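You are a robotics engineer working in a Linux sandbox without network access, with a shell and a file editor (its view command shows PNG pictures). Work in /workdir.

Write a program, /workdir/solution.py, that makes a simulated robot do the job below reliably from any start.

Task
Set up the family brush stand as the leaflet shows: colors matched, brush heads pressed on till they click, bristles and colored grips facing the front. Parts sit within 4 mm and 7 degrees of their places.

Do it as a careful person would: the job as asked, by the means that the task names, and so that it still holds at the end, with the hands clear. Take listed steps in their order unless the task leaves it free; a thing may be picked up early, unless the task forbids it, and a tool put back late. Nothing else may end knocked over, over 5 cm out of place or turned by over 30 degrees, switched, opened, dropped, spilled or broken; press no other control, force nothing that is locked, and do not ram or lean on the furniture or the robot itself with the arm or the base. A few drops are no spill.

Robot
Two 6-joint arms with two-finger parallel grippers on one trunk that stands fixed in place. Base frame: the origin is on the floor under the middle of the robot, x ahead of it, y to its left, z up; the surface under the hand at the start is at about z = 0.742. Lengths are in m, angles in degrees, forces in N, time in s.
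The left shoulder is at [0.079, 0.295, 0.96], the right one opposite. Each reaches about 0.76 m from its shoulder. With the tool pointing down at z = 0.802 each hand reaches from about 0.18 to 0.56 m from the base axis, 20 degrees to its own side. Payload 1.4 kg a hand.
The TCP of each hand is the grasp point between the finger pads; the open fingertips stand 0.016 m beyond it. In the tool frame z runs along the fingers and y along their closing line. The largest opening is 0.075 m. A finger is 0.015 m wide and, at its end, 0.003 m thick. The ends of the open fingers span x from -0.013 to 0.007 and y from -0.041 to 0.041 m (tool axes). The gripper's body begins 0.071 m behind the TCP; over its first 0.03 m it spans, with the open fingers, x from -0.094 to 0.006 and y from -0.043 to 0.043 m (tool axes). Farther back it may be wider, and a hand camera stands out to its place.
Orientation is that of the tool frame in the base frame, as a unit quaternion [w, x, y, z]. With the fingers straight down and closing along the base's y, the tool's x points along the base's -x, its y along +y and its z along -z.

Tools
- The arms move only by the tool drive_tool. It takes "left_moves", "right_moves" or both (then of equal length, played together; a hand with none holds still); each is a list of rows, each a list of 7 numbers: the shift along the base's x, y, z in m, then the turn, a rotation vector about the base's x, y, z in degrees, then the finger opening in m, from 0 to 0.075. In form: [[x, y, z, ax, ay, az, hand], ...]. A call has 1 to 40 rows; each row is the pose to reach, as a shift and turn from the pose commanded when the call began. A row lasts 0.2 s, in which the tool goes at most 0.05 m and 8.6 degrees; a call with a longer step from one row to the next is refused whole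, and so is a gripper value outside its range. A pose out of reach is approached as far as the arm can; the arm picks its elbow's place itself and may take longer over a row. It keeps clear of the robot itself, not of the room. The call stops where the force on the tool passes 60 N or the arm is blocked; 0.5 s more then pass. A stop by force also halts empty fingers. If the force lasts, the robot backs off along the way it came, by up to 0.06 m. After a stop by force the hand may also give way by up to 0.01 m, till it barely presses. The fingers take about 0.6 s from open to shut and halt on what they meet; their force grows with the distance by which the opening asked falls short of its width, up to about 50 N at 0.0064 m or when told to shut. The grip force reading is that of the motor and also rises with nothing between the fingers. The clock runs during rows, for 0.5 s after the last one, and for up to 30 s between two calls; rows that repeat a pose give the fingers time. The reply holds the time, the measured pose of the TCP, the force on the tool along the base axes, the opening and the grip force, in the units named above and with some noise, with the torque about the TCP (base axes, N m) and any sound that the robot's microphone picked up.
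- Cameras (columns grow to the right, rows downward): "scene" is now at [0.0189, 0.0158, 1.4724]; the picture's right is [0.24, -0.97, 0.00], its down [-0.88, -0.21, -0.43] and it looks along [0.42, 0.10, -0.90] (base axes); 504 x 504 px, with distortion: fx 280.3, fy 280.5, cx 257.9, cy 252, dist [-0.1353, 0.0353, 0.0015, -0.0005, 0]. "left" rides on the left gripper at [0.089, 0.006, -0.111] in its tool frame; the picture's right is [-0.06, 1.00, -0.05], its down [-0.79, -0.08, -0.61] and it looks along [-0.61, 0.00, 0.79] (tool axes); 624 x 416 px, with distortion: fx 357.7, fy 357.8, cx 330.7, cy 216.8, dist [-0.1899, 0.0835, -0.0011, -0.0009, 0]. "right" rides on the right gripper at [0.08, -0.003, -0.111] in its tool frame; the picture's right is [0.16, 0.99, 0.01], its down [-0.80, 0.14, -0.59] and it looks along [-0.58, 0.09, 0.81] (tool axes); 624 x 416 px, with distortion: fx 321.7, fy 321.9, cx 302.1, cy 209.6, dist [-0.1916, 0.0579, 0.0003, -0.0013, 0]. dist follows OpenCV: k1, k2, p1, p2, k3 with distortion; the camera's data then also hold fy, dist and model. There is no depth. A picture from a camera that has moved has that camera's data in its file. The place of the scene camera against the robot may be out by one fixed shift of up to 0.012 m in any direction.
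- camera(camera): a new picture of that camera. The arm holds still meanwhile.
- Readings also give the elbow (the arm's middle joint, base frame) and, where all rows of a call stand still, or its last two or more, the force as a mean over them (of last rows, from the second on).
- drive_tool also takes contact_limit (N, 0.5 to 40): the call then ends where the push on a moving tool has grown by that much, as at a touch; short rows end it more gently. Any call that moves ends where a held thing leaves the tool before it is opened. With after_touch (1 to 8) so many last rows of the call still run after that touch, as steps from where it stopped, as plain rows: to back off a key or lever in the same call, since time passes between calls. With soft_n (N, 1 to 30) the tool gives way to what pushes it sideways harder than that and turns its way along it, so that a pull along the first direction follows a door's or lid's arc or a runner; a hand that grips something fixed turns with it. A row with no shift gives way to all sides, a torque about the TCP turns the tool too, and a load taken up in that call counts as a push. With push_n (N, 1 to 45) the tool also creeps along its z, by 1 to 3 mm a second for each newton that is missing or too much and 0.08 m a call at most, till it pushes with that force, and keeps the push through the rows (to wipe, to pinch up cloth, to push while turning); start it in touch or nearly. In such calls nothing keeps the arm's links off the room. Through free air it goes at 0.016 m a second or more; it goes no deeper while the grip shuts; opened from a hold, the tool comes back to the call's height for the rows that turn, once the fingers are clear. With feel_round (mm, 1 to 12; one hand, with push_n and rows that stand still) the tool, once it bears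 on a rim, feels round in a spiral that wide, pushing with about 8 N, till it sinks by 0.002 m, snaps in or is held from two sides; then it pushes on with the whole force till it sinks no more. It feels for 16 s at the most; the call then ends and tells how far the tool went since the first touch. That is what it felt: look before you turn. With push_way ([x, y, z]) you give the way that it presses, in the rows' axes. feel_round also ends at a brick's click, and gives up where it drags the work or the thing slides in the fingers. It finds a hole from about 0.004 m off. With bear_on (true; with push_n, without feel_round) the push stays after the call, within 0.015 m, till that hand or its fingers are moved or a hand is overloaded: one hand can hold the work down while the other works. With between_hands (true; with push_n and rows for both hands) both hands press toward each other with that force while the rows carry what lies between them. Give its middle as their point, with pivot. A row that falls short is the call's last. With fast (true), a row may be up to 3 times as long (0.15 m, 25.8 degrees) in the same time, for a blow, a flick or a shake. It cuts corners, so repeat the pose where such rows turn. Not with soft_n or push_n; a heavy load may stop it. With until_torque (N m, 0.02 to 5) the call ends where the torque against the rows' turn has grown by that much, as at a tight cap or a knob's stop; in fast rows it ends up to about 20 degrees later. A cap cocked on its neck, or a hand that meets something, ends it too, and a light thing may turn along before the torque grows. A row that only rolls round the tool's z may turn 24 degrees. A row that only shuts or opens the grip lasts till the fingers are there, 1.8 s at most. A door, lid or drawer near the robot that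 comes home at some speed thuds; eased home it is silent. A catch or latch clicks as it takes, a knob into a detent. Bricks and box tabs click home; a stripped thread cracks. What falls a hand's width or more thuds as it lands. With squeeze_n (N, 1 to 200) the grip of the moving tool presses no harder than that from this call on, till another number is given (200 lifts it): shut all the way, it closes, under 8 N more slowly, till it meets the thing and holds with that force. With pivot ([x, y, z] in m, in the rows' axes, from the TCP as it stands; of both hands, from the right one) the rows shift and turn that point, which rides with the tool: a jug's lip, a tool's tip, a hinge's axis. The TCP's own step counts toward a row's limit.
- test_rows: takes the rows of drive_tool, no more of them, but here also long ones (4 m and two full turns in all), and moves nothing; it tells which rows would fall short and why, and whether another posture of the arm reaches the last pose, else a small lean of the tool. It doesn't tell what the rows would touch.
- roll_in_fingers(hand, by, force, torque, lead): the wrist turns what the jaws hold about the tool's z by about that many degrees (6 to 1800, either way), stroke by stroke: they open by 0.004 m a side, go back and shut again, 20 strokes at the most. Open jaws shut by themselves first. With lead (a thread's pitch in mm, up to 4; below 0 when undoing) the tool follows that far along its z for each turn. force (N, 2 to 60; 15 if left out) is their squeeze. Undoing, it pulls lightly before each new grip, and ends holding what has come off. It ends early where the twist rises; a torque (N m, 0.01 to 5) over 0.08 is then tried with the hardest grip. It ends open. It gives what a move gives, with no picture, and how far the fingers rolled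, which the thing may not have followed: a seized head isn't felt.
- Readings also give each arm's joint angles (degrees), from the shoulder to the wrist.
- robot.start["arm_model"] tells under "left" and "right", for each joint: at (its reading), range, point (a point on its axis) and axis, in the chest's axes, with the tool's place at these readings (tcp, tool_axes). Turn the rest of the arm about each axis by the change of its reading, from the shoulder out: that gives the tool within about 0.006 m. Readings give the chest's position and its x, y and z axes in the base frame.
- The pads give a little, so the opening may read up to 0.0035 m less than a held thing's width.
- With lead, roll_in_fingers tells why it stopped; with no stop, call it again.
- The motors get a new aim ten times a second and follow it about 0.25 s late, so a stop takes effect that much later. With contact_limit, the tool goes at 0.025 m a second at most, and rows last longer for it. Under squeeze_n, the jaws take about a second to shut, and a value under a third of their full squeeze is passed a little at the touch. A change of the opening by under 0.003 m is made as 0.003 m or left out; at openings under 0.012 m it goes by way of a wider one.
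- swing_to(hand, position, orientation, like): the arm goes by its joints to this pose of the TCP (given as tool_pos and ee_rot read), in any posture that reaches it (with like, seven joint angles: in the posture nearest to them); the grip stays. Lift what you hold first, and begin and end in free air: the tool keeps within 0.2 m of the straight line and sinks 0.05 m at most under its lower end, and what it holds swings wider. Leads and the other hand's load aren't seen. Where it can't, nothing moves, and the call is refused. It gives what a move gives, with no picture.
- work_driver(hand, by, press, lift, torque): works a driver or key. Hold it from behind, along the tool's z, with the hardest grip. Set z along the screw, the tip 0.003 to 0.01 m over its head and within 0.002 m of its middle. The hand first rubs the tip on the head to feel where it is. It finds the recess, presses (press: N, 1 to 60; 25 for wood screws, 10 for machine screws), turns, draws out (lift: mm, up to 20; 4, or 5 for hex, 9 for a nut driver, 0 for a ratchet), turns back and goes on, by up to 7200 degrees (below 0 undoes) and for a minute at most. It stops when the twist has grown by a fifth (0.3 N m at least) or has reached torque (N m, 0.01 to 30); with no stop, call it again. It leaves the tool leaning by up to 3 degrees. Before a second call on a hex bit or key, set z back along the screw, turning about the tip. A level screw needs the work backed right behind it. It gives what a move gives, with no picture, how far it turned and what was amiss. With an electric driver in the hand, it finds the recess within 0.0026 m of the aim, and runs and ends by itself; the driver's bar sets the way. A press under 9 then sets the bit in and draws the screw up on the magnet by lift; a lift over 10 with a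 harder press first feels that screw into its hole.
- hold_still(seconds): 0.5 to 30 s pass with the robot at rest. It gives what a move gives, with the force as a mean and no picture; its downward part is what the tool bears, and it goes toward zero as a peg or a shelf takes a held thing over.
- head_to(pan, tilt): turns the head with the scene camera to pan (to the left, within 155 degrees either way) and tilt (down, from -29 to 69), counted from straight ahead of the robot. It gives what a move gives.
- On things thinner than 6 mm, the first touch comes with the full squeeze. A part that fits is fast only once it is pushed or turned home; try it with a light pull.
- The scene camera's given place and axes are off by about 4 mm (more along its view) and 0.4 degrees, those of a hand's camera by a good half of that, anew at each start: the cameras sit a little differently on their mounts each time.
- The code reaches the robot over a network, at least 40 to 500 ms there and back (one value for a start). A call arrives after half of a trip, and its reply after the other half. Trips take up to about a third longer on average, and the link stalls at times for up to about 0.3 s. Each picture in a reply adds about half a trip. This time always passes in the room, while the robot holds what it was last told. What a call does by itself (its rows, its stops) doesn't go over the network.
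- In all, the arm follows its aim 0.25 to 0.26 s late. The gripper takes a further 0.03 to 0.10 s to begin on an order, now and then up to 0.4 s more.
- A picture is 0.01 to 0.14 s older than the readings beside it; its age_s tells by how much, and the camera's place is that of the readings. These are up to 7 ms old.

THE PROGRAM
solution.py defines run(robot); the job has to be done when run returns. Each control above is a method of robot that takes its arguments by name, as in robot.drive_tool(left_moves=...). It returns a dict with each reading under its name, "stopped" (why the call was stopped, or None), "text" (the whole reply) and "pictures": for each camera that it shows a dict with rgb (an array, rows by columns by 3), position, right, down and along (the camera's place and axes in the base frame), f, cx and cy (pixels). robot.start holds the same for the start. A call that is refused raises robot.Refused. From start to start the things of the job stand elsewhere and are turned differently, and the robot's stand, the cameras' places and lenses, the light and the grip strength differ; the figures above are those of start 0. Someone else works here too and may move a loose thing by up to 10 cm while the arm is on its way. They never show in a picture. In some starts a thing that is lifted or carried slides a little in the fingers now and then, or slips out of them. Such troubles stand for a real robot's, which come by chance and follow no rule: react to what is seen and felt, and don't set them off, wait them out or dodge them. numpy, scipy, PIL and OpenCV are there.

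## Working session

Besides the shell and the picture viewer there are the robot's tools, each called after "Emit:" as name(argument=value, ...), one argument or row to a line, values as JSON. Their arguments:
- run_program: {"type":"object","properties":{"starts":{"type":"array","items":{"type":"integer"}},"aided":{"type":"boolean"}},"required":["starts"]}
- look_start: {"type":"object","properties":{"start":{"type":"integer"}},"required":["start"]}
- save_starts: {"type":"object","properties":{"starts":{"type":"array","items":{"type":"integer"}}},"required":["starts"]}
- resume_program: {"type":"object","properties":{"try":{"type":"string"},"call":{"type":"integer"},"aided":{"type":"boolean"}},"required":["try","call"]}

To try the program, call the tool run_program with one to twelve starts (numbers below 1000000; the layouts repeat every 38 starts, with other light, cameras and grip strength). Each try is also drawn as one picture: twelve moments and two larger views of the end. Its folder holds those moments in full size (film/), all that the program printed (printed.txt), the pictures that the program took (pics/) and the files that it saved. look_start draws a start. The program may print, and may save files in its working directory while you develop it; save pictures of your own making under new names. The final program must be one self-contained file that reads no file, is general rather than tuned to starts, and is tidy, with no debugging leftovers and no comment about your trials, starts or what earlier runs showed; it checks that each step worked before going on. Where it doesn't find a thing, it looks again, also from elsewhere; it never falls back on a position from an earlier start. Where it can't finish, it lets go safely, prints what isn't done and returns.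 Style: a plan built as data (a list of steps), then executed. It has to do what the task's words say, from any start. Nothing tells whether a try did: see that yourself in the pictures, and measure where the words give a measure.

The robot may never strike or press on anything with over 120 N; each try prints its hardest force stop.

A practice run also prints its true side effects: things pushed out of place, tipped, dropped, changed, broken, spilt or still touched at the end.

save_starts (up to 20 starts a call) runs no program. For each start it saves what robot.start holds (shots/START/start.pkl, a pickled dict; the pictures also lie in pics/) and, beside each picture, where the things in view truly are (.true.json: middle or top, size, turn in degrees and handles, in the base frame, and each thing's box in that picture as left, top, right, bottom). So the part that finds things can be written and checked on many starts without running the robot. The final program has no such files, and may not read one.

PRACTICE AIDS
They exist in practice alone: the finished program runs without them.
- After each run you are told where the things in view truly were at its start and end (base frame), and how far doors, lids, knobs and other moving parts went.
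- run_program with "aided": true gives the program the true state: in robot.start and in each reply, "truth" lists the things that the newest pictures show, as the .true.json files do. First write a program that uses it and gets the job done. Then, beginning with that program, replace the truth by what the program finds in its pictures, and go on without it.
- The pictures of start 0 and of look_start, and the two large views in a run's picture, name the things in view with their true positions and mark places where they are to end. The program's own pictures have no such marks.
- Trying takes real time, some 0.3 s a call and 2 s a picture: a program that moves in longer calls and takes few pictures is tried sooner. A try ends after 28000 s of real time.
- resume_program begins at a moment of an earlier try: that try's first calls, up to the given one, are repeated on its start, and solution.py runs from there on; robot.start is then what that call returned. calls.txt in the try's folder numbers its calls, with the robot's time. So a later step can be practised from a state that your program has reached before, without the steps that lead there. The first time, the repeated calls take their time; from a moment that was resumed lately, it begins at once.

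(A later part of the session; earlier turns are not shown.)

```bash
cd /workdir; cut -c1-330 $(ls -d runs/* | tail -1)/out.txt
```

```text
stand(219,0.82,0.82,0) tray(121,0.77,1.21,2) tray(139,0.76,1.29,5) pinkhandle!(71,0.70,0.44,1) bluehandle!(71,0.66,0.43,4) greenhandle(73,0.77,0.53,1) cup(43,0.72,0.66,0) saucer(51,0.76,0.62,0) floss(21,0.81,0.69,1) head(35,0.80,0.55,0) head!(36,0.97,0.49,0) head!(35,0.46,0.19,1) pinkring(32,0.66,0.59,0) bluering(32,0.72,1.08,0)
   err [ 0.46 -2.04  2.29 -0.29 -0.57 -0.28] [-0.05  0.05 -0.16  0.08 -0.02  0.08]
7 left 0.4s stand(545,0.77,1.00,5) tray(129,0.97,1.01,5) tray(236,0.80,0.96,13) bluehandle(38,0.58,0.71,6) greenhandle(170,0.88,0.83,13) cup(41,1.00,0.79,12) saucer!(104,0.42,1.12,0) head(58,0.81,1.08,5) head(56,0.89,0.98,1) head(52,0.83,0.99,1) pinkring(34,0.68,1.09,6) bluering(37,0.68,1.29,4) greenring(34,0.68,0.83,4)
   err [-0.53 -1.16  1.18 -0.16 -0.17 -0.3 ] [-0.04 -0.03 -0.13  0.05  0.08  0.19]
10 left 0.3s stand(558,0.57,0.83,2) tray(123,0.60,0.90,4) tray(114,0.91,0.93,2) pinkhandle!(46,0.57,0.42,15) bluehandle(115,0.63,0.56,16) greenhandle(151,0.70,0.67,1) cup(29,0.83,0.78,0) head(62,0.84,0.98,2) head(36,0.89,1.18,4) pinkring(39,0.79,1.05,4) bluering(43,0.91,1.60,5)
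   err [ 1.68 -0.23 -1.29 -0.19  0.02 -0.02] [-0.03  0.08 -0.24  0.12  0.01  0.04]
13 left 0.2s stand(564,0.63,0.78,1) tray!(25,0.48,0.70,1) tray(237,0.68,0.89,4) greenhandle!(78,0.55,0.32,5) saucer(95,0.55,1.08,0) head(55,0.76,0.93,6) head(57,0.74,0.83,5) pinkring(34,0.71,0.89,0) bluering(36,0.75,1.17,0)
   err [ 1.72  2.75 -0.21  0.01 -0.55  0.38] [-0.13  0.08 -0.22  0.12 -0.05  0.07]
16 left 0.2s stand(462,0.73,0.98,2) tray(276,0.73,1.18,9) pinkhandle(106,0.57,0.80,8) bluehandle!(111,0.22,0.32,1) greenhandle!(61,0.49,0.48,1) cup!(129,0.98,0.79,32) floss(60,0.88,0.81,3)
   err [-0.26 -2.07 -0.83  0.3   0.02 -0.46] [-0.01  0.04 -0.18  0.06  0.06  0.21]
19 left 0.2s stand(360,0.71,0.96,1) tray(331,0.78,0.96,5) pinkhandle!(38,0.18,0.48,1) bluehandle(80,0.66,0.72,0) greenhandle(160,0.52,0.74,5) cup(131,0.97,0.75,20) floss(35,0.83,0.83,1)
   err [-0.2   1.4   0.01 -0.06  0.11  0.16] [-0.04  0.04 -0.18  0.06  0.01  0.06]
22 left 0.2s stand(290,0.80,0.87,2) tray(338,0.58,1.02,5) pinkhandle!(119,0.14,0.24,0) bluehandle!(96,0.33,0.11,14) greenhandle(147,0.54,0.60,6) cup(125,0.91,0.72,13) floss!(72,0.46,0.87,19)
   err [ 2.    0.82 -0.4   0.01 -0.09  0.16] [-0.08  0.13 -0.31  0.09  0.05  0.15]
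25 left 0.2s stand(538,0.75,0.85,2) tray(76,0.72,0.93,6) tray(201,0.59,1.01,2) greenhandle(103,0.87,1.00,5) saucer!(112,0.42,1.14,0) head(58,0.79,1.06,0) head(63,0.79,1.02,1) head(56,0.88,1.01,2) pinkring(36,0.69,0.98,1) bluering(38,0.76,1.44,1) greenring(33,0.76,1.01,2)
settle False 15 [ 0.15 -0.17 -0.02 -0.96 -1.58 -0.64] [0.42 2.2  1.6  1.49 0.83 1.09 0.5  2.2  1.6  1.43 0.48 0.36]
41 left 0.2s stand(599,0.68,0.88,1) tray(96,0.69,0.82,0) tray(189,0.72,0.98,2) bluehandle!(30,0.43,0.70,0) greenhandle(127,0.83,0.98,5) saucer!(92,0.43,1.16,0) head(58,0.83,1.03,3) head(63,0.79,1.01,1) head(56,0.84,0.92,1) pinkring(35,0.69,1.03,0) bluering(38,0.74,1.40,0) greenring(33,0.79,0.94,1)
   after look [ 0.05  0.18  0.25 -0.91 -1.63 -0.53]
   glide [ 0.46  1.58  4.29 -0.04 -0.69  0.11]
   glide [ 0.55  0.87  0.95 -0.08 -0.49  0.07]
settle False 15 [0.45 0.59 1.95 0.11 2.08 0.1 ] [0.42 2.53 1.6  1.27 0.88 1.04 0.5  1.95 1.6  1.09 0.46 0.37]
59 left 0.2s stand(548,0.73,0.87,0) tray(74,0.78,0.99,8) tray(181,0.76,0.97,4) greenhandle(118,0.82,0.94,8) saucer!(79,0.49,1.15,1) head(58,0.81,1.04,1) head(63,0.76,1.04,0) head(55,0.84,0.97,0) pinkring(35,0.69,0.99,0) bluering(38,0.76,1.40,0) greenring(33,0.73,1.01,1)
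   after look [0.61 0.35 1.4  0.16 2.05 0.24]
   glide [ 1.67  1.29 -1.91  0.16  0.2   0.31]
   glide [-0.65  1.55 -1.18  0.02  0.05  0.14]
settle False 15 [-0.13  0.06  2.12  0.95  1.   -0.18] [0.23 2.82 1.6  1.08 0.98 1.2  0.5  1.8  1.6  0.83 0.5  0.42]
77 left 0.2s stand(632,0.69,0.93,1) tray(67,0.63,0.80,1) tray(181,0.82,1.02,2) greenhandle(90,0.92,1.11,4) saucer!(73,0.44,1.22,0) head(58,0.83,1.04,0) head(63,0.79,1.02,0) head(55,0.84,0.95,1) pinkring(37,0.73,1.04,0) bluering(38,0.76,1.39,0) greenring(34,0.76,0.99,0)
   after look [-0.35  0.78  2.3   1.06  0.85 -0.05]
   glide [-0.69 -0.87 -0.86 -0.14  0.24 -0.1 ]
   glide [-0.97 -1.21 -1.44 -0.05  0.32 -0.23]
resume [-0.79 -1.52 -1.25 -0.06  0.34 -0.27]
[[-0.86  0.38  0.34 -0.05 -2.62  1.23]
 [ 0.    0.04  0.03  0.14  0.22  0.  ]
 [-0.12 -0.05 -0.01 -0.03 -0.04 -0.04]
 [ 0.08  0.1   0.07 -0.07 -0.25  0.02]] [-0.79  1.84  1.33  0.1  -1.26  0.  ] [-1.48  0.78  3.75 -0.02  0.42 -0.13]
   err [ 5.11 -3.58  2.13  0.33 -0.36 -0.56] [-0.05  0.08 -0.11  0.07  0.11  0.08]
84 right 0.3s stand(480,0.90,1.33,1) tray(166,0.56,0.59,8) tray(20,1.00,0.93,8) pinkhandle!(24,0.17,0.17,0) cup(83,0.70,0.69,8)
   err [-4.91  0.09 -3.65 -0.34  1.31  0.47] [ 0.01  0.2  -0.22  0.07 -0.04 -0.07]
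87 right 0.2s stand(401,0.88,1.33,3) tray(130,0.72,0.84,11) greenhandle!(20,0.40,0.37,0) cup(74,0.66,0.77,0)
skip [47.68 66.43 13.01 87.02 97.28 34.49]
   err [ 4.   -0.01  1.82  0.21 -1.51 -0.38] [ 0.01  0.07 -0.16  0.07  0.02  0.05]
90 right 0.2s stand(297,0.89,1.20,2) tray(242,0.88,1.19,2) saucer!(131,0.48,0.96,4) head!(57,0.42,0.86,12) head!(40,0.33,0.68,4) head!(50,0.20,0.17,0) pinkring!(38,0.34,0.83,0) bluering!(37,0.24,1.26,0) greenring!(39,0.31,0.37,1)
   err [-0.37 -0.62  1.06  0.19 -0.09  0.14] [-0.02  0.   -0.11  0.05 -0.1  -0.1 ]
93 right 0.1s tray(312,0.84,1.02,4) saucer!(128,0.42,0.84,3) head!(56,0.29,0.65,15) head!(62,0.26,0.16,2) pinkring!(39,0.26,0.67,0) greenring!(41,0.17,0.17,0)
   err [ 0.96  0.49 -0.01 -0.1  -0.48 -0.1 ] [ 0.02  0.   -0.11  0.05  0.05  0.05]
96 right 0.2s stand(339,0.78,1.15,1) tray(264,0.69,0.85,15) saucer(135,0.78,1.18,11) head(55,0.82,1.11,4) head(55,0.78,1.14,19) pinkring(38,0.82,1.58,2) bluering(38,0.89,1.61,3) greenring(37,0.70,0.98,4)
skip [41.8  67.57 13.35 88.   88.55 -0.53]
settle False 15 [-0.   -0.11  1.03 -0.64  1.12 -0.25] [0.63 2.1  1.6  1.42 1.   1.04 0.39 1.88 1.6  1.18 1.28 1.16]
112 right 0.2s stand(351,0.75,1.17,1) tray(270,0.73,0.83,1) saucer(134,0.81,1.18,3) head(55,0.84,1.07,1) head!(14,0.50,0.27,0) head(55,0.80,1.18,2) pinkring(38,0.82,1.59,2) bluering(38,0.92,1.60,1) greenring(37,0.86,1.04,3)
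   after look [ 0.21 -0.22  1.52 -0.67  1.1  -0.32]
   glide [-0.49 -0.56  0.32 -0.02 -0.04 -0.1 ]
   glide [ 1.87  0.7   1.57  0.3  -0.57 -0.14]
settle False 15 [-0.43 -1.05 -1.16  0.41 -0.65  0.05] [0.63 2.1  1.6  1.04 0.88 0.95 0.39 1.88 1.6  1.16 0.99 1.05]
130 right 0.2s stand(335,0.78,1.12,1) tray(267,0.69,0.83,2) saucer(134,0.90,1.19,1) head(55,0.87,1.02,1) head!(19,0.47,0.41,0) head(55,0.78,1.12,1) pinkring(38,0.89,1.63,2) bluering(38,0.92,1.59,1) greenring(37,0.86,1.04,2)
   after look [-0.58 -1.   -0.64  0.37 -0.67  0.02]
   glide [ 0.18 -0.43 -0.36 -0.1   0.11  0.01]
   glide [ 0.66  0.44  0.68  0.07 -0.14  0.09]
settle True 4 [ 0.18 -0.21  0.46 -0.52 -0.26  0.1 ] [0.63 2.1  1.6  1.04 0.88 0.95 0.49 1.77 1.6  1.19 1.01 0.98]
137 right 0.2s stand(350,0.76,1.14,3) tray(263,0.62,0.80,4) saucer(133,0.82,1.21,0) head(55,0.84,1.08,0) head(55,0.85,1.16,2) pinkring(38,0.92,1.58,1) bluering(38,0.92,1.62,0) greenring(37,0.89,1.09,1)
   after look [ 0.21  0.72  1.03 -0.52 -0.25  0.23]
   glide [-0.51 -0.69  0.04 -0.41 -0.11 -0.03]
   glide [ 0.96  1.43  1.31 -0.25 -0.35  0.08]
resume [ 1.57  0.92  1.19 -0.21 -0.43  0.  ]
[[ 0.11  1.58  0.45 -0.08  0.4   0.72]
 [ 0.    0.01  0.05 -0.12  0.03  0.  ]
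 [-0.11 -0.04 -0.02 -0.02 -0.04 -0.04]
 [ 0.23 -0.02  0.1   0.05 -0.06 -0.02]] [ 0.88 -3.67  4.12  0.05 -1.7   0.  ] [ 0.76  1.07  2.18 -0.29  0.31 -0.03]
stand [-0.1  -0.12 -0.57 -0.07 -0.03  0.03]
pink handle [-6.37 -2.57 -0.48 -0.13 -0.08 -1.42]
pink ring [-0.19 -0.15 -0.68 -0.09 -0.1   0.01]
blue handle [ 4.79  4.16 -0.41 -0.04 -0.38  0.57]
blue ring [-0.37  0.2  -0.74 -0.12 -0.07  0.01]
green handle [ 0.14 -0.25 -0.48 -0.03 -0.   -1.66]
green ring [-0.33  0.55 -0.76 -0.07 -0.04  0.02]
floss [-1.01 -1.21 -0.48 -0.09  0.04 -0.24]
saucer [-0.    0.34 -0.4  -0.07  0.04 -0.03]
cup [-0.47 -0.28 -0.45  0.02 -0.05 -0.2 ]
head [ 0.24  0.3  -0.29 -0.05  0.17 -0.75]
head [ 0.55 -0.18 -0.51 -0.23  0.16  1.23]
head [-0.34  0.14 -0.61  0.11  0.34  0.35]
tray [ 2.15 -0.11 -0.35  0.04  0.03  0.33]
tray [ 0.63 -0.67  0.05 -0.11 -0.03  0.22]
```

```bash
cd /workdir; ls; wc -l src/*.py tmp/*.py; cat mk.sh; cat src/p1_geometry.py src/p2_shapes.py src/p3_parts.py
```

```text
__pycache__
mk.sh
pics
runs
shots
solution.py
src
start0
tmp
  189 src/p1_geometry.py
  112 src/p2_shapes.py
   46 src/p3_parts.py
  174 src/p4_pictures.py
  163 src/p5_filter.py
  185 src/p6_arm.py
   78 src/p7_world.py
   91 tmp/base.py
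    5 tmp/crop.py
   40 tmp/dev.py
   32 tmp/e1.py
   16 tmp/e2.py
   16 tmp/e3.py
   32 tmp/e4.py
   24 tmp/e5.py
   94 tmp/fitshape.py
   34 tmp/kin0.py
   17 tmp/mont.py
   11 tmp/plot.py
   22 tmp/shapes0.py
   25 tmp/t1.py
   18 tmp/t10.py
   21 tmp/t11.py
   11 tmp/t12.py
   11 tmp/t13.py
    8 tmp/t14.py
   14 tmp/t15.py
   15 tmp/t2.py
    9 tmp/t3.py
   34 tmp/t4.py
   14 tmp/t5.py
   11 tmp/t6.py
   30 tmp/t7.py
   38 tmp/t8.py
   32 tmp/t9.py
   16 tmp/truth.py
   29 tmp/vis0.py
  139 tmp/vis1.py
 1856 total
#!/bin/bash
cd /workdir; cat src/p*.py tmp/dev.py "$@" > solution.py; python3 -m py_compile solution.py
"""Sets up the family brush stand as the leaflet shows.

Lengths are in mm and angles in degrees; poses are 4 x 4 matrices in the robot's base frame.
A Kalman filter fits the outlines of the parts to the pictures. It keeps track of the parts
and calibrates the arms and cameras on the way. The job itself is the list PLAN at the end.
"""
import cv2
import numpy as np

RAD = np.pi / 180
UP = np.array([0.0, 0.0, 1.0])


class Trouble(Exception):
    """A step did not go as intended."""


# ---------------------------------------------------------------- poses

def norm(v):
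    return np.linalg.norm(v, axis=-1)


def unit(v):
    return v / np.maximum(norm(v), 1e-12)[..., None]


def wrap(angle, period=360):
    return (angle + period / 2) % period - period / 2


def heading(v):
    return np.arctan2(v[..., 1], v[..., 0]) / RAD


def skew(v):
    return np.array([[0, -v[2], v[1]], [v[2], 0, -v[0]], [-v[1], v[0], 0]])


def rotation(vector):
    return cv2.Rodrigues(np.asarray(vector, float) * RAD)[0]


def rotation_vector(matrix):
    return cv2.Rodrigues(np.ascontiguousarray(matrix[:3, :3]))[0].ravel() / RAD


def pose(place=(0, 0, 0), axes=np.eye(3)):
    result = np.eye(4)
    result[:3, :3], result[:3, 3] = axes, place
    return result


def shift(x=0.0, y=0.0, z=0.0):
    x, y, z = np.broadcast_arrays(x, y, z)
    result = np.tile(np.eye(4), x.shape + (1, 1))
    result[..., 0, 3], result[..., 1, 3], result[..., 2, 3] = x, y, z
    return result


def turn(axis, angle):
    """The turn about axis 0, 1 or 2, for one angle or an array of them."""
    angle = np.asarray(angle, float) * RAD
    i, j = (axis + 1) % 3, (axis + 2) % 3
    result = np.tile(np.eye(4), angle.shape + (1, 1))
    result[..., i, i] = result[..., j, j] = np.cos(angle)
    result[..., j, i], result[..., i, j] = np.sin(angle), -np.sin(angle)
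    return result


def inverse(frame):
    return np.linalg.inv(frame)


def carry(frame, points):
    return np.asarray(points) @ np.swapaxes(frame[..., :3, :3], -1, -2) + (
        frame[:3, 3] if frame.ndim == 2 else frame[..., None, :3, 3])


def nudge(frame, twist):
    """Shifts a frame by twist[:3] and turns it about its own origin by twist[3:]."""
    return pose(frame[:3, 3] + twist[:3], rotation(twist[3:]) @ frame[:3, :3])


def difference(goal, frame):
    """The twist that nudges frame to goal."""
    return np.r_[goal[:3, 3] - frame[:3, 3], rotation_vector(goal[:3, :3] @ frame[:3, :3].T)]


def lever(arm):
    """Maps the twist of a point to that of another point of the same body."""
    result = np.eye(6)
    result[:3, 3:] = -skew(arm) * RAD
    return result


def both(axes):
    return np.kron(np.eye(2), axes[:3, :3])


def tilt(frame):
    return np.arccos(np.clip(frame[2, 2], -1, 1)) / RAD


def yaw(frame):
    return np.arctan2(frame[1, 0] - frame[0, 1], frame[0, 0] + frame[1, 1]) / RAD


def from_quaternion(q):
    w, v = q[0] / norm(q), np.array(q[1:]) / norm(q)
    return np.eye(3) + 2 * w * skew(v) + 2 * skew(v) @ skew(v)


def to_quaternion(frame):
    v = rotation_vector(frame)
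    return [float(x) for x in (np.cos(norm(v) * RAD / 2), *np.sin(norm(v) * RAD / 2) * unit(v))]


def grid(*axes):
    return [a.ravel() for a in np.meshgrid(*[np.asarray(a, float) for a in axes], indexing='ij')]


# ---------------------------------------------------------------- kinematics

SIDES = {'left': 1, 'right': -1}
LOWEST = np.array([-148, -88, 22, -88, 2, -118.0])
HIGHEST = np.array([173, 118, 175, 88, 178, 118.0])
FINGERS_DOWN = turn(1, 180)
WRIST_TO_TCP = shift(44, 0, 166.3)
LINK_MASSES = np.array([0, 1.4, 1.0, 0.45, 0.4, 0.75])


def shoulder(side):
    return np.array([60, 300.0 * SIDES[side], 960])


def links(side, q):
    """The frames of the six joints and of the tool, for one set of joint angles or many."""
    s, q = SIDES[side], np.moveaxis(np.asarray(q, float), -1, 0)
    frames = [pose(shoulder(side)) @ turn(2, -s * q[0])]
    for step in (shift(20) @ turn(1, q[1]), shift(z=264) @ turn(1, q[2] - 90),
                 shift(245, 0, 60) @ turn(1, q[3] - 90), shift(z=-74) @ turn(0, s * (q[4] - 90)),
                 turn(2, s * q[5]), FINGERS_DOWN @ WRIST_TO_TCP):
        frames.append(frames[-1] @ step)
    return frames


def joint_twists(side, frames, point):
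    """How a point moves and turns for each degree of each joint (6 x 6)."""
    s = SIDES[side]
    axes = np.array([f[:3, k] * sign for f, k, sign in zip(frames, (2, 1, 1, 1, 0, 2), (-s, 1, 1, 1, s, s))])
    origins = np.array([f[:3, 3] for f in frames[:6]])
    return np.c_[np.cross(axes, point - origins) * RAD, axes].T


def gravity_torques(side, frames):
    torques = np.zeros(6)
    for k in range(1, 6):
        middle = (frames[k][:3, 3] + frames[k + 1][:3, 3]) / 2
        torques[:k + 1] -= 9.81e-3 * LINK_MASSES[k] * joint_twists(side, frames, middle)[2, :k + 1] / RAD
    return torques


def joint_angles(side, tool):
    """Inverse kinematics, for one pose or many. Out of reach, the elbow comes out as straight."""
    s, wrist = SIDES[side], tool @ inverse(WRIST_TO_TCP)
    way = wrist[..., :3, 3] - shoulder(side)
    azimuth = heading(way)
    m = turn(2, -azimuth) @ wrist @ FINGERS_DOWN
    pitch = np.arctan2(m[..., 0, 2], m[..., 2, 2])
    out = norm(way[..., :2]) + 74 * np.sin(pitch) - 20
    up = way[..., 2] + 74 * np.cos(pitch)
    upper, fore = 264, np.hypot(245, 60)
    bend = np.arccos(np.clip((out ** 2 + up ** 2 - upper ** 2 - fore ** 2) / (2 * upper * fore), -1, 1))
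    q1 = (np.arctan2(out, up) - np.arctan2(fore * np.sin(bend), upper + fore * np.cos(bend))) / RAD
    q2 = (bend + np.arctan2(60, 245)) / RAD
    return np.stack([-s * azimuth, q1, q2, pitch / RAD + 180 - q1 - q2,
                     90 + s * np.arcsin(np.clip(-m[..., 1, 2], -1, 1)) / RAD,
                     s * np.arctan2(m[..., 1, 0], m[..., 1, 1]) / RAD], -1)


def joint_margin(q):
    return np.minimum(q - LOWEST, HIGHEST - q).min(-1)


def aim(azimuth, pitch):
    """The tool's axes with its fingers closing level, leaning forward by pitch."""
    return turn(2, azimuth) @ turn(1, -np.asarray(pitch)) @ FINGERS_DOWN


# ---------------------------------------------------------------- shapes

class Solid:
    """A closed profile of (radius, height) points, swept round a point or a rectangle (core).

    creases are the corners of the profile that show as lines; hidden ones never show.
    """
    CELL = 0.25

    def __init__(self, profile, colour=None, core=(0, 0), at=np.eye(4), creases=(), hidden=()):
        self.profile, self.core = np.array(profile, float), np.array(core, float)
        self.colour, self.at, self.creases, self.hidden = colour, at, creases, hidden
        self.low = np.r_[-self.core - self.profile[:, 0].max(), self.profile[:, 1].min()]
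        self.high = np.r_[-self.low[:2], self.profile[:, 1].max()]
        cells = (self.profile - [0, self.low[2]]) / self.CELL + [0, 1]
        self.section = np.zeros(cells.max(0).astype(int)[::-1] + 3, np.uint8)
        cv2.fillPoly(self.section, [np.round(cells * 16).astype(np.int32)], 1, shift=4)
        self.normals = unit((np.roll(self.profile, -1, 0) - self.profile)[:, ::-1] * [1, -1])

    def around(self, radius, step):
        """Points on the core, and the outward directions from them, all the way round."""
        count = int(np.clip(2 * np.pi * radius / step, 12, 200))
        angles = (np.arange(count) + 0.5) * 2 * np.pi / count
        ways = [np.c_[np.cos(angles), np.sin(angles)]]
        feet = [np.sign(ways[0]) * self.core]
        for axis in np.nonzero(self.core)[0]:
            count = int(np.clip(2 * self.core[axis] / step, 2, 80))
            for sign in (1, -1):
                way = np.tile(np.eye(2)[1 - axis] * sign, (count, 1))
                along = np.outer((np.arange(count) + 0.5) / count * 2 - 1, np.eye(2)[axis])
                feet.append((way + along) * self.core)
                ways.append(way)
        return np.vstack(feet), np.vstack(ways)

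    def contour(self, eye, step):
        """Rows of point, tangent, outward normal and is-silhouette, as seen from eye."""
        eye, rows = carry(inverse(self.at), eye), []
        for i, (radius, height) in enumerate(self.profile):
            before, after = self.normals[i - 1], self.normals[i]
            if i not in self.hidden and radius > 0:
                feet, ways = self.around(radius, step)
                ones = np.ones(len(feet))
                points = np.c_[feet + radius * ways, height * ones]
                faces = [np.c_[ways * n[0], n[1] * ones] for n in (before, after)]
                seen = [(n * (eye - points)).sum(1) > 0 for n in faces]
                edge = (seen[0] != seen[1]) & (before[0] * after[1] > before[1] * after[0])
                keep = edge | (seen[0] & seen[1] & (i in self.creases))
                rows.append(np.c_[points, -ways[:, 1], ways[:, 0], 0 * ones, unit(faces[0] + faces[1]), edge][keep])
            if after[0] > 0.2 and not {i, i + 1} <= set(self.hidden):
                rows += self.flanks(i, eye, step)
        rows = np.vstack(rows)
        axes = self.at[:3, :3].T
        return np.c_[carry(self.at, rows[:, :3]), rows[:, 3:6] @ axes, rows[:, 6:9] @ axes, rows[:, 9]]

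    def flanks(self, i, eye, step):
        """The silhouette along one side of the profile."""
        start, span = self.profile[i], self.profile[(i + 1) % len(self.profile)] - self.profile[i]
        outward, upward = self.normals[i]
        count, rows = int(norm(span) / step + 0.6), []
        for corner in ((1, 1), (1, -1), (-1, 1), (-1, -1)) if self.core.any() else ((0, 0),):
            foot = self.core * corner
            cosine = (start[0] - (eye[2] - start[1]) * upward / outward) / norm(eye[:2] - foot)
            for sign in (1, -1) if abs(cosine) < 1 and count else ():
                angle = heading(eye[:2] - foot) * RAD + sign * np.arccos(cosine)
                way = np.array([np.cos(angle), np.sin(angle)])
                if (way * corner >= 0).all():
                    along = start + np.outer((np.arange(count) + 0.5) / count, span)
                    rest = np.r_[unit(np.r_[span[0] * way, span[1]]), outward * way, upward, 1]
                    rows.append(np.c_[foot + np.outer(along[:, 0], way), along[:, 1], np.tile(rest, (count, 1))])
        return rows

    def hides(self, points, eye):
        """Which of the points this solid hides from eye."""
        back = inverse(self.at)
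        points, eye = carry(back, points), carry(back, eye)
        ways = eye - points + 1e-9
        a, b = (self.low - points) / ways, (self.high - points) / ways
        enter, leave = np.maximum(np.minimum(a, b).max(1), 0), np.minimum(np.maximum(a, b).min(1), 1)
        result = leave > enter
        if result.any():
            along = enter[result, None] + (leave - enter)[result, None] * np.linspace(0.01, 0.99, 40)
            probes = points[result, None] + ways[result, None] * along[..., None]
            radii = norm(np.maximum(np.abs(probes[..., :2]) - self.core, 0)) / self.CELL
            heights = (probes[..., 2] - self.low[2]) / self.CELL + 1
            result[result] = self.section[np.round(heights).astype(int), np.minimum(
                np.round(radii).astype(int), self.section.shape[1] - 1)].any(1)
        return result


class Stripe:
    """A printed border that runs up a round surface at a given angle."""
    colour = None

    def __init__(self, profile, angle):
        self.profile, self.way = np.array(profile, float), turn(2, angle)[:3, :3].T

    def contour(self, eye, step):
        heights = np.arange(self.profile[0, 1], self.profile[-1, 1], step)
        radii = np.interp(heights, self.profile[:, 1], self.profile[:, 0])
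        points = np.outer(radii, self.way[0]) + np.outer(heights, UP)
        view = unit((eye - points) * [1, 1, 0]) @ self.way[0]
        return np.c_[points, np.tile(np.r_[UP, self.way[0], 0], (len(points), 1))][view > 0.45]

    def hides(self, points, eye):
        return np.zeros(len(points), bool)


def rod(*side, **more):
    """A full solid from the (radius, height) points up its side."""
    return Solid([(0, side[0][1]), *side, (0, side[-1][1])], **more)


# ---------------------------------------------------------------- the parts

COLOURS = ('pink', 'blue', 'green')
DECK = 24
SOCKETS = dict(zip(COLOURS, (-112, -60, -8)))
SLOT, CIRCLE = 40, 104
TRAY_FLOOR = 4
HANDLE_SIDE = [(14.1, 0), (14.1, 103), (13.3, 120), (12.6, 128), (9.5, 138)]
SHOULDER, COLLAR, SHAFT_TIP = 138, 146, 168
BRUSH = shift(z=67) @ turn(0, 90)


def shape(kind, colour):
    """The solids of a thing. Its origin is the middle of its foot, and its front faces -y."""
    if kind == 'stand':
        return [Solid([(14.6, 0), (18.1, 0), (18.1, 18), (16.6, 18), (14.6, 15)], c, at=shift(x, 0, DECK),
                      creases=(0, 1), hidden=(3, 4)) for c, x in SOCKETS.items()] + [
            rod((0.4, 0), (0.4, 10.6), colour='grey', core=(12.05, 25.1), at=shift(SLOT, 0, DECK)),
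            Solid([(28.6, 0), (32, 0), (32, 2), (28.6, 2)], at=shift(CIRCLE, 0, DECK)),
            rod((0.1, 0), (4.6, 1.9), (6.5, 6.4), (6.5, 19), (5, 22.5), (1.5, DECK), colour='white',
                core=(138.5, 38.5))]
    if kind == 'tray':
        return [Solid([(0, 0), (11, 0), (11, 7.3), (8.4, 7.3), (8.4, TRAY_FLOOR), (0, TRAY_FLOOR)], 'teal',
                      core=(89, 99))]
    if kind == 'handle':
        return [rod(*HANDLE_SIDE, colour='white', creases=(5,)),
                rod((4.4, SHOULDER), (4.4, COLLAR), hidden=(1,)),
                rod((1.8, COLLAR), (1.8, 165.5), (0.75, SHAFT_TIP), hidden=(1,))] + [
            Stripe([(14.1, 35), (14.1, 103), (13.5, 115)], -90 + edge) for edge in (-61, 61)]
    if kind == 'head':
        return [rod((7, 0), (7, 24), (3.65, 36), (3, 67), colour='white'),
                rod((5, -2.7), (6.5, -0.7), (6.5, 3.2), colour='white', at=BRUSH),
                rod((6, 3.2), (6, 10), at=BRUSH, hidden=(1,))]
    if kind == 'ring':
        return [Solid([(4.8, 0), (9, 0), (9, 8.2), (5.6, 8.2)], colour, creases=(2, 3), hidden=(0,))]
    if kind == 'saucer':
        return [Solid([(0, 0), (28, 0), (28, 14), (26.2, 14), (24, 3), (0, 3)], 'grey', creases=(2, 3))]
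    if kind == 'cup':
        return [Solid([(0, 0), (22.8, 0), (27.5, 79), (25.2, 79), (20.8, 3), (0, 3)], 'yellow')]
    return [rod((0.3, 0), (2.7, 2.4), (2.7, 43.6), (0.3, 46), colour='orange', core=(6.3, 19.3))]


# One finger in the tool frame, for a shut gripper: rows of z, front x, back x and thickness.
FINGER = np.array([(9, 6, 1, 1), (-20, 7, -22, 6.3), (-60, 9, -62, 22.5), (-69, 9, -70, 23)])
```

```bash
cd /workdir; cat src/p4_pictures.py src/p5_filter.py
```

```text
# ---------------------------------------------------------------- pictures

# Hue, its leeway and the least saturation of each colour.
HUES = {'pink': (346, 17, 0.22), 'blue': (222, 20, 0.45), 'green': (118, 35, 0.4), 'yellow': (47, 10, 0.75),
        'orange': (28, 11, 0.72), 'teal': (180, 50, 0.08)}


def ramp(value, edge, width):
    return np.clip((value - edge) / width + 0.5, 0, 1)


def sample(image, pixels):
    flat = np.nan_to_num(pixels).astype(np.float32).reshape(-1, 2)
    padded = np.resize(flat, (len(flat) // 1000 + 1, 1000, 2))
    values = cv2.remap(image, padded, None, cv2.INTER_LINEAR, borderMode=cv2.BORDER_REPLICATE)
    return values.reshape(padded.shape[0] * 1000, -1)[:len(flat)].reshape(pixels.shape[:-1] + image.shape[2:])


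class Picture:
    """One picture, with its lens and the maps that the outlines are matched against."""

    def __init__(self, data, camera):
        self.camera, self.rgb = camera, np.asarray(data['rgb'], np.float32)
        self.focal, self.centre = np.array([data['f'], data['fy']]), np.array([data['cx'], data['cy']])
        self.distortion = np.array(data['dist'], float)
        self.size = np.array(self.rgb.shape[1::-1])
        u, _, v = np.linalg.svd(np.array([data['right'], data['down'], data['along']]).T)
        self.given = pose(np.array(data['position']) * 1000, u @ v)
        self.smooth = cv2.GaussianBlur(self.rgb, (0, 0), 0.6)
        self.linear = cv2.GaussianBlur((self.rgb / 255) ** 2.2, (0, 0), 0.6)
        self.blocked = np.zeros(self.rgb.shape[:2], np.float32)
        self.maps = {}

    def project(self, points):
        """Pixels of points that are given in the camera's frame."""
        depth = np.maximum(points[..., 2], 1)
        x, y = np.clip(points[..., 0] / depth, -1.6, 1.6), np.clip(points[..., 1] / depth, -1.6, 1.6)
        k1, k2, p1, p2, k3 = self.distortion
        r = x * x + y * y
        gain = np.maximum(1 + r * (k1 + r * (k2 + r * k3)), 0.7)
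        return np.stack([x * gain + 2 * p1 * x * y + p2 * (r + 2 * x * x),
                         y * gain + 2 * p2 * x * y + p1 * (r + 2 * y * y)], -1) * self.focal + self.centre

    def rays(self, pixels):
        rays = np.ones(np.shape(pixels)[:-1] + (3,))
        rays[..., :2] = 0
        for _ in range(15):
            rays[..., :2] += (pixels - self.project(rays)) / self.focal
        return rays

    def shows(self, pixels):
        return ((pixels > 4) & (pixels < self.size - 5)).all(-1) & (sample(self.blocked, pixels) < 0.5)

    def paint(self, colour, blur=0):
        """How much each pixel looks like the colour, from 0 to 1."""
        if (colour, blur) not in self.maps:
            self.maps[colour, blur] = cv2.GaussianBlur(self.paint(colour), (0, 0), blur) if blur else (
                self.classify(colour) * (1 - self.blocked)).astype(np.float32)
        return self.maps[colour, blur]

    def classify(self, colour):
        balanced = self.smooth / np.float32(255 * self.camera.white)
        hue, saturation, value = np.moveaxis(cv2.cvtColor(balanced, cv2.COLOR_RGB2HSV), 2, 0)
        if colour == 'white':
            return ramp(-saturation, -0.3, 0.15) * ramp(value, 0.5, 0.2) * (1 - self.classify('teal'))
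        if colour == 'grey':
            return ramp(-saturation, -0.18, 0.1) * ramp(-value, -0.75, 0.2) * (1 - self.classify('teal'))
        middle, leeway, least = HUES[colour]
        return (ramp(-np.abs(wrap(hue - middle)), -leeway, leeway / 2) * ramp(saturation, least, 0.1)
                * ramp(value, 0.12, 0.08))

    def grain(self, blur):
        """Direction and clearness of the edges, as cosine and sine of twice their angle."""
        if ('grain', blur) not in self.maps:
            if blur:
                result = cv2.GaussianBlur(self.grain(0), (0, 0), blur) * (1 + blur / 3)
            else:
                gx, gy = (cv2.Sobel(self.smooth, -1, *order) / 8 for order in ((1, 0), (0, 1)))
                xx, xy, yy = (gx * gx).sum(2), (gx * gy).sum(2), (gy * gy).sum(2)
                result = np.dstack([xx - yy, 2 * xy]) * ((1 - self.blocked) / (xx + yy + 120))[..., None]
            self.maps['grain', blur] = result
        return self.maps['grain', blur]

    def across(self, image, pixels, normals, offsets):
        """Contrast along short lines that cross an outline."""
        lines = pixels[:, None] + offsets[:, None] * normals[:, None]
        sideways = normals[:, None, ::-1] * [1, -1]
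        values = sum(sample(image, lines + k * sideways) for k in (-1, 0, 1)) / 3
        return norm(values[:, 3:] - values[:, :-3]) / 1.5

    def edges(self, pixels, normals, reach):
        """How far along its normal the nearest clear edge lies from each pixel, and whether there is one."""
        rows, offsets = np.arange(len(pixels)), np.arange(-reach - 1.25, reach + 1.26, 0.5)
        contrast, middles = self.across(self.smooth, pixels, normals, offsets), offsets[1:-4] + 0.75
        inner = contrast[:, 1:-1]
        peaks = (inner >= contrast[:, :-2]) & (inner > contrast[:, 2:]) & (inner > 3.5)
        best = (peaks * np.sqrt(inner) * np.exp(-0.8 * (middles / reach) ** 2)).argmax(1)
        found = middles[best]
        fine = self.across(self.linear, pixels + found[:, None] * normals, normals, np.arange(-2.25, 2.3, 0.5))
        k = fine[:, 1:-1].argmax(1) + 1
        a, b, c = fine[rows, k - 1], fine[rows, k], fine[rows, k + 1]
        found = found + (k - 3) * 0.5 + np.clip(0.25 * (a - c) / np.minimum(a - 2 * b + c, -1e-9), -0.4, 0.4)
        return found, peaks[rows, best] & self.shows(pixels + found[:, None] * normals)


class Outline:
    """The points of a thing's outline that a picture should show."""

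    def __init__(self, picture, solids, view, screens=(), spacing=3.0):
        """view is the thing's pose in the camera's frame; screens are (solid, pose in that frame)."""
        self.picture, eye = picture, inverse(view)[:3, 3]
        step = max(spacing * norm(eye) / picture.focal[0], 0.6)
        parts = [solid.contour(eye, step) for solid in solids]
        rows = np.vstack(parts)
        colours = np.concatenate([[solid.colour or ''] * len(part) for solid, part in zip(solids, parts)])
        self.whole = len(rows)
        keep = picture.shows(picture.project(carry(view, rows[:, :3])))
        lifted = rows[:, :3] + 0.5 * rows[:, 6:9]
        lifted[:, 2] = np.maximum(lifted[:, 2], np.minimum(rows[:, 2], 30) + 0.5 * (rows[:, 8] < -0.1))
        lifted = carry(view, lifted)
        for solid, frame in [(solid, view) for solid in solids] + list(screens):
            if keep.any():
                back = inverse(frame)
                keep[keep] = ~solid.hides(carry(back, lifted[keep]), back[:3, 3])
        self.rows, self.colours = rows[keep], np.where(rows[:, 9] > 0, colours, '')[keep]

    def __len__(self):
        return len(self.rows)

    def lay(self, view):
        """Pixels, outward normals there, and how each point moves along its normal with a twist of view."""
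        points, project = carry(view, self.rows[:, :3]), self.picture.project
        pixels = project(points)
        slopes = np.stack([project(points + 0.01 * axis) - pixels for axis in np.eye(3)], -1) / 0.01
        along, outward = (np.einsum('nij,nj->ni', slopes, self.rows[:, k:k + 3] @ view[:3, :3].T) for k in (3, 6))
        normals = unit(along[:, ::-1] * [1, -1])
        normals *= np.where((normals * outward).sum(1) < 0, -1, 1)[:, None]
        pulls = np.einsum('ni,nij->nj', normals, slopes)
        return pixels, normals, np.c_[pulls, np.cross(points - view[:3, 3], pulls) * RAD]

    def scores(self, view, twists, blur):
        """How well edges and colours agree with the outline after each of the twists of view."""
        picture, few = self.picture, slice(None, None, len(self) // 110 + 1)
        normals, colours = self.lay(view)[1][few], self.colours[few]
        arms = self.rows[few, :3] @ view[:3, :3].T
        turned = np.cross(twists[:, None, 3:] * RAD, arms)
        pixels = picture.project(view[:3, 3] + twists[:, None, :3] + arms + turned
                                 + np.cross(twists[:, None, 3:] * RAD, turned) / 2)
        doubled = np.c_[normals[:, 0] ** 2 - normals[:, 1] ** 2, 2 * normals[:, 0] * normals[:, 1]]
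        total = (sample(picture.grain(blur), pixels) * doubled).sum((1, 2)) / len(arms)
        tints = set(colours) - {''}
        for colour in tints:
            chosen, paint = colours == colour, picture.paint(colour, blur)
            inward = normals[chosen] * (1.2 + 0.8 * blur)
            inside, outside = sample(paint, pixels[:, chosen] - inward), sample(paint, pixels[:, chosen] + inward)
            total += (inside - 0.7 * outside).sum(1) / max(chosen.sum(), 8) / len(tints)
        return total

    def search(self, view, covariance, random):
        """The twist of view that matches best among those that the covariance makes likely."""
        values, vectors = np.linalg.eigh(covariance)
        root = vectors * np.sqrt(np.maximum(values, 0))
        spread = np.sqrt(((self.lay(view)[2] @ root) ** 2).sum(1).mean())
        parents, width = np.zeros((1, 6)), 1.3
        while spread * width > 0.9:
            count = int(np.clip(250 * spread * width, 300, 2500))
            tries = parents[random.integers(len(parents), size=count)] + width * random.normal(size=(count, 6))
            tries = np.vstack([parents, tries])
            blur = max(k for k in (0, 1, 2, 4) if k <= spread * width / 4)
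            merit = self.scores(view, tries @ root.T, blur) - 0.004 * (tries ** 2).sum(1)
            parents, width = tries[np.argsort(-merit)[:8]], width * 0.5
        return root @ parents[0]


# ---------------------------------------------------------------- estimation

class Filter:
    """A Kalman filter over everything that is not known exactly."""

    def __init__(self):
        self.x, self.P = np.zeros(0), np.zeros((0, 0))

    def add(self, sigmas, means=0.0):
        slots = len(self.x) + np.arange(len(sigmas))
        self.x, self.P = np.pad(self.x, (0, len(slots))), np.pad(self.P, (0, len(slots)))
        self.x[slots] = means
        self.loosen(slots, sigmas)
        return slots

    def loosen(self, slots, sigmas):
        self.P[slots, slots] += np.square(sigmas)

    def fade(self, slots, sigmas, keep=0.0):
        """Keeps only that share of what is known about the slots."""
        self.x[slots] *= keep
        self.P[slots] *= keep
        self.P[:, slots] *= keep
        self.loosen(slots, np.multiply(sigmas, np.sqrt(1 - keep ** 2)))

    def pick(self, slots, weights=None):
        rows = np.zeros((len(slots) if weights is None else len(weights), len(self.x)))
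        rows[:, slots] = np.eye(len(slots)) if weights is None else weights
        return rows

    def covariance(self, rows):
        return rows @ self.P @ rows.T

    def update(self, rows, information, pull):
        """Takes in a measurement of rows @ x, given as its information matrix and vector."""
        link = self.P @ rows.T
        gain = link @ np.linalg.inv(np.eye(len(rows)) + information @ rows @ link)
        self.x = self.x + gain @ pull
        self.P = self.P - gain @ information @ link.T
        self.P = (self.P + self.P.T) / 2

    def tell(self, rows, errors, sigmas):
        weights = 1 / np.square(sigmas)
        self.update(rows, np.diag(weights), weights * errors)


class Thing:
    """A thing on the table or in a hand. Its pose is kept in the base frame or in the holder's tool frame."""

    def __init__(self, state, kind, colour=None, name=None):
        self.state, self.kind, self.colour = state, kind, colour
        self.name = name or ' '.join(filter(None, (colour, kind)))
        self.solids, self.slots = shape(kind, colour), state.add(np.zeros(6))
        self.base, self.holder, self.facing_known, self.placed = None, None, kind != 'handle', False

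    def put(self, frame, sigmas, holder=None):
        self.base, self.holder = frame, holder
        self.state.fade(self.slots, sigmas)

    def local(self):
        return nudge(self.base, self.state.x[self.slots])

    def pose(self):
        return self.holder.pose() @ self.local() if self.holder else self.local()

    def rows(self):
        """How the pose changes with the filter's state."""
        if not self.holder:
            return self.state.pick(self.slots)
        tool = self.holder.pose()
        return (self.state.pick(self.slots, both(tool))
                + lever(tool[:3, :3] @ self.local()[:3, 3]) @ self.holder.rows())

    def screens(self, to_camera):
        return [(solid, to_camera @ self.pose()) for solid in self.solids]


class Camera:
    """A camera on a hand, or the scene camera if arm is None."""

    def __init__(self, state, name, data, arm=None):
        self.state, self.name, self.arm, self.white = state, name, arm, np.array([1.0, 0.95, 0.87])
        given = Picture(data, self).given
        self.mount = inverse(arm.read) @ given if arm else given
        self.slots = state.add([2.5, 2.5, 3.5, 0.3, 0.3, 0.3] if arm else [8, 8, 8, 0.6, 0.6, 0.6])
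        self.shake = [0.15, 0.15, 0.15, 0.04, 0.04, 0.04] if arm else [1, 1, 1, 0.1, 0.1, 0.1]
        self.jitter = state.add(self.shake)

    def receive(self, data):
        picture = Picture(data, self)
        self.state.fade(self.jitter, self.shake)
        if self.arm:
            self.arm.note(picture.given @ inverse(self.mount))
            for corners in self.finger_pieces():
                pixels = picture.project(carry(inverse(self.local()), corners))
                cv2.fillConvexPoly(picture.blocked, cv2.convexHull(np.round(pixels).astype(np.int32)), 1)
            picture.blocked = cv2.dilate(picture.blocked, np.ones((7, 7)))
        else:
            self.mount = picture.given
        return picture

    def finger_pieces(self):
        half = self.arm.gap / 2
        for side in (1, -1):
            for piece in zip(FINGER, FINGER[1:]):
                yield np.array([(x, side * (half + y), z) for z, front, back, thick in piece
                                for x in (front, back) for y in (0, thick)])
        yield np.array([(x, y, z) for x in (8, -90) for y in (-half - 24, half + 24, 42, -42) for z in (-69, -95)])

    def local(self):
        return nudge(self.mount, self.state.x[self.slots])

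    def pose(self):
        frame = self.arm.pose() @ self.local() if self.arm else self.local()
        return frame @ nudge(np.eye(4), self.state.x[self.jitter])

    def rows(self):
        shaken = self.state.pick(self.jitter, both(self.pose()))
        if not self.arm:
            return shaken + self.state.pick(self.slots)
        tool = self.arm.pose()
        return (shaken + self.state.pick(self.slots, both(tool))
                + lever(tool[:3, :3] @ self.local()[:3, 3]) @ self.arm.rows())

    def view(self, thing):
        """The thing's pose in this camera's frame, and how it changes with the filter's state."""
        eye, frame = self.pose(), thing.pose()
        return inverse(eye) @ frame, both(eye).T @ (thing.rows() - lever(frame[:3, 3] - eye[:3, 3]) @ self.rows())


class Match:
    """The fit of a thing's outline to a picture, starting from a view with a covariance."""

    def __init__(self, picture, solids, view, covariance, screens, random):
        self.quality, self.surprise, self.score, self.view = 0.0, 0.0, -1.0, view
        outline = Outline(picture, solids, view, screens)
        self.count = len(outline)
        if self.count < 14:
            return
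        twist = outline.search(view, covariance, random)
        for reach in (3, 2, 1.5):
            if reach > 1.5:
                outline = Outline(picture, solids, nudge(view, twist), screens)
            if len(outline) < 14:
                return
            pixels, normals, slopes = outline.lay(nudge(view, twist))
            offsets, found = picture.edges(pixels, normals, reach)
            wanted = offsets + slopes @ twist
            for _ in range(4):
                errors = wanted - slopes @ twist
                weights = found / (1 + (errors / (0.3 * reach)) ** 2) ** 1.5 / (0.1 + 0.002 * len(outline))
                # All edges of one outline may lie a little too far out or in together.
                common = slopes.T @ weights / (weights.sum() + 1 / 0.12 ** 2)
                self.information = slopes.T @ (weights[:, None] * (slopes - common))
                self.pull = (slopes - common).T @ (weights * wanted)
                scaled = np.linalg.solve(np.eye(6) + self.information @ covariance, self.pull)
                twist = covariance @ scaled
        self.view, self.surprise, self.count = nudge(view, twist), twist @ scaled, len(outline)
        self.quality = np.mean(found & (np.abs(wanted - slopes @ twist) < 0.7))
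        self.score = outline.scores(self.view, np.zeros((1, 6)), 0)[0]
        self.outline = outline
```

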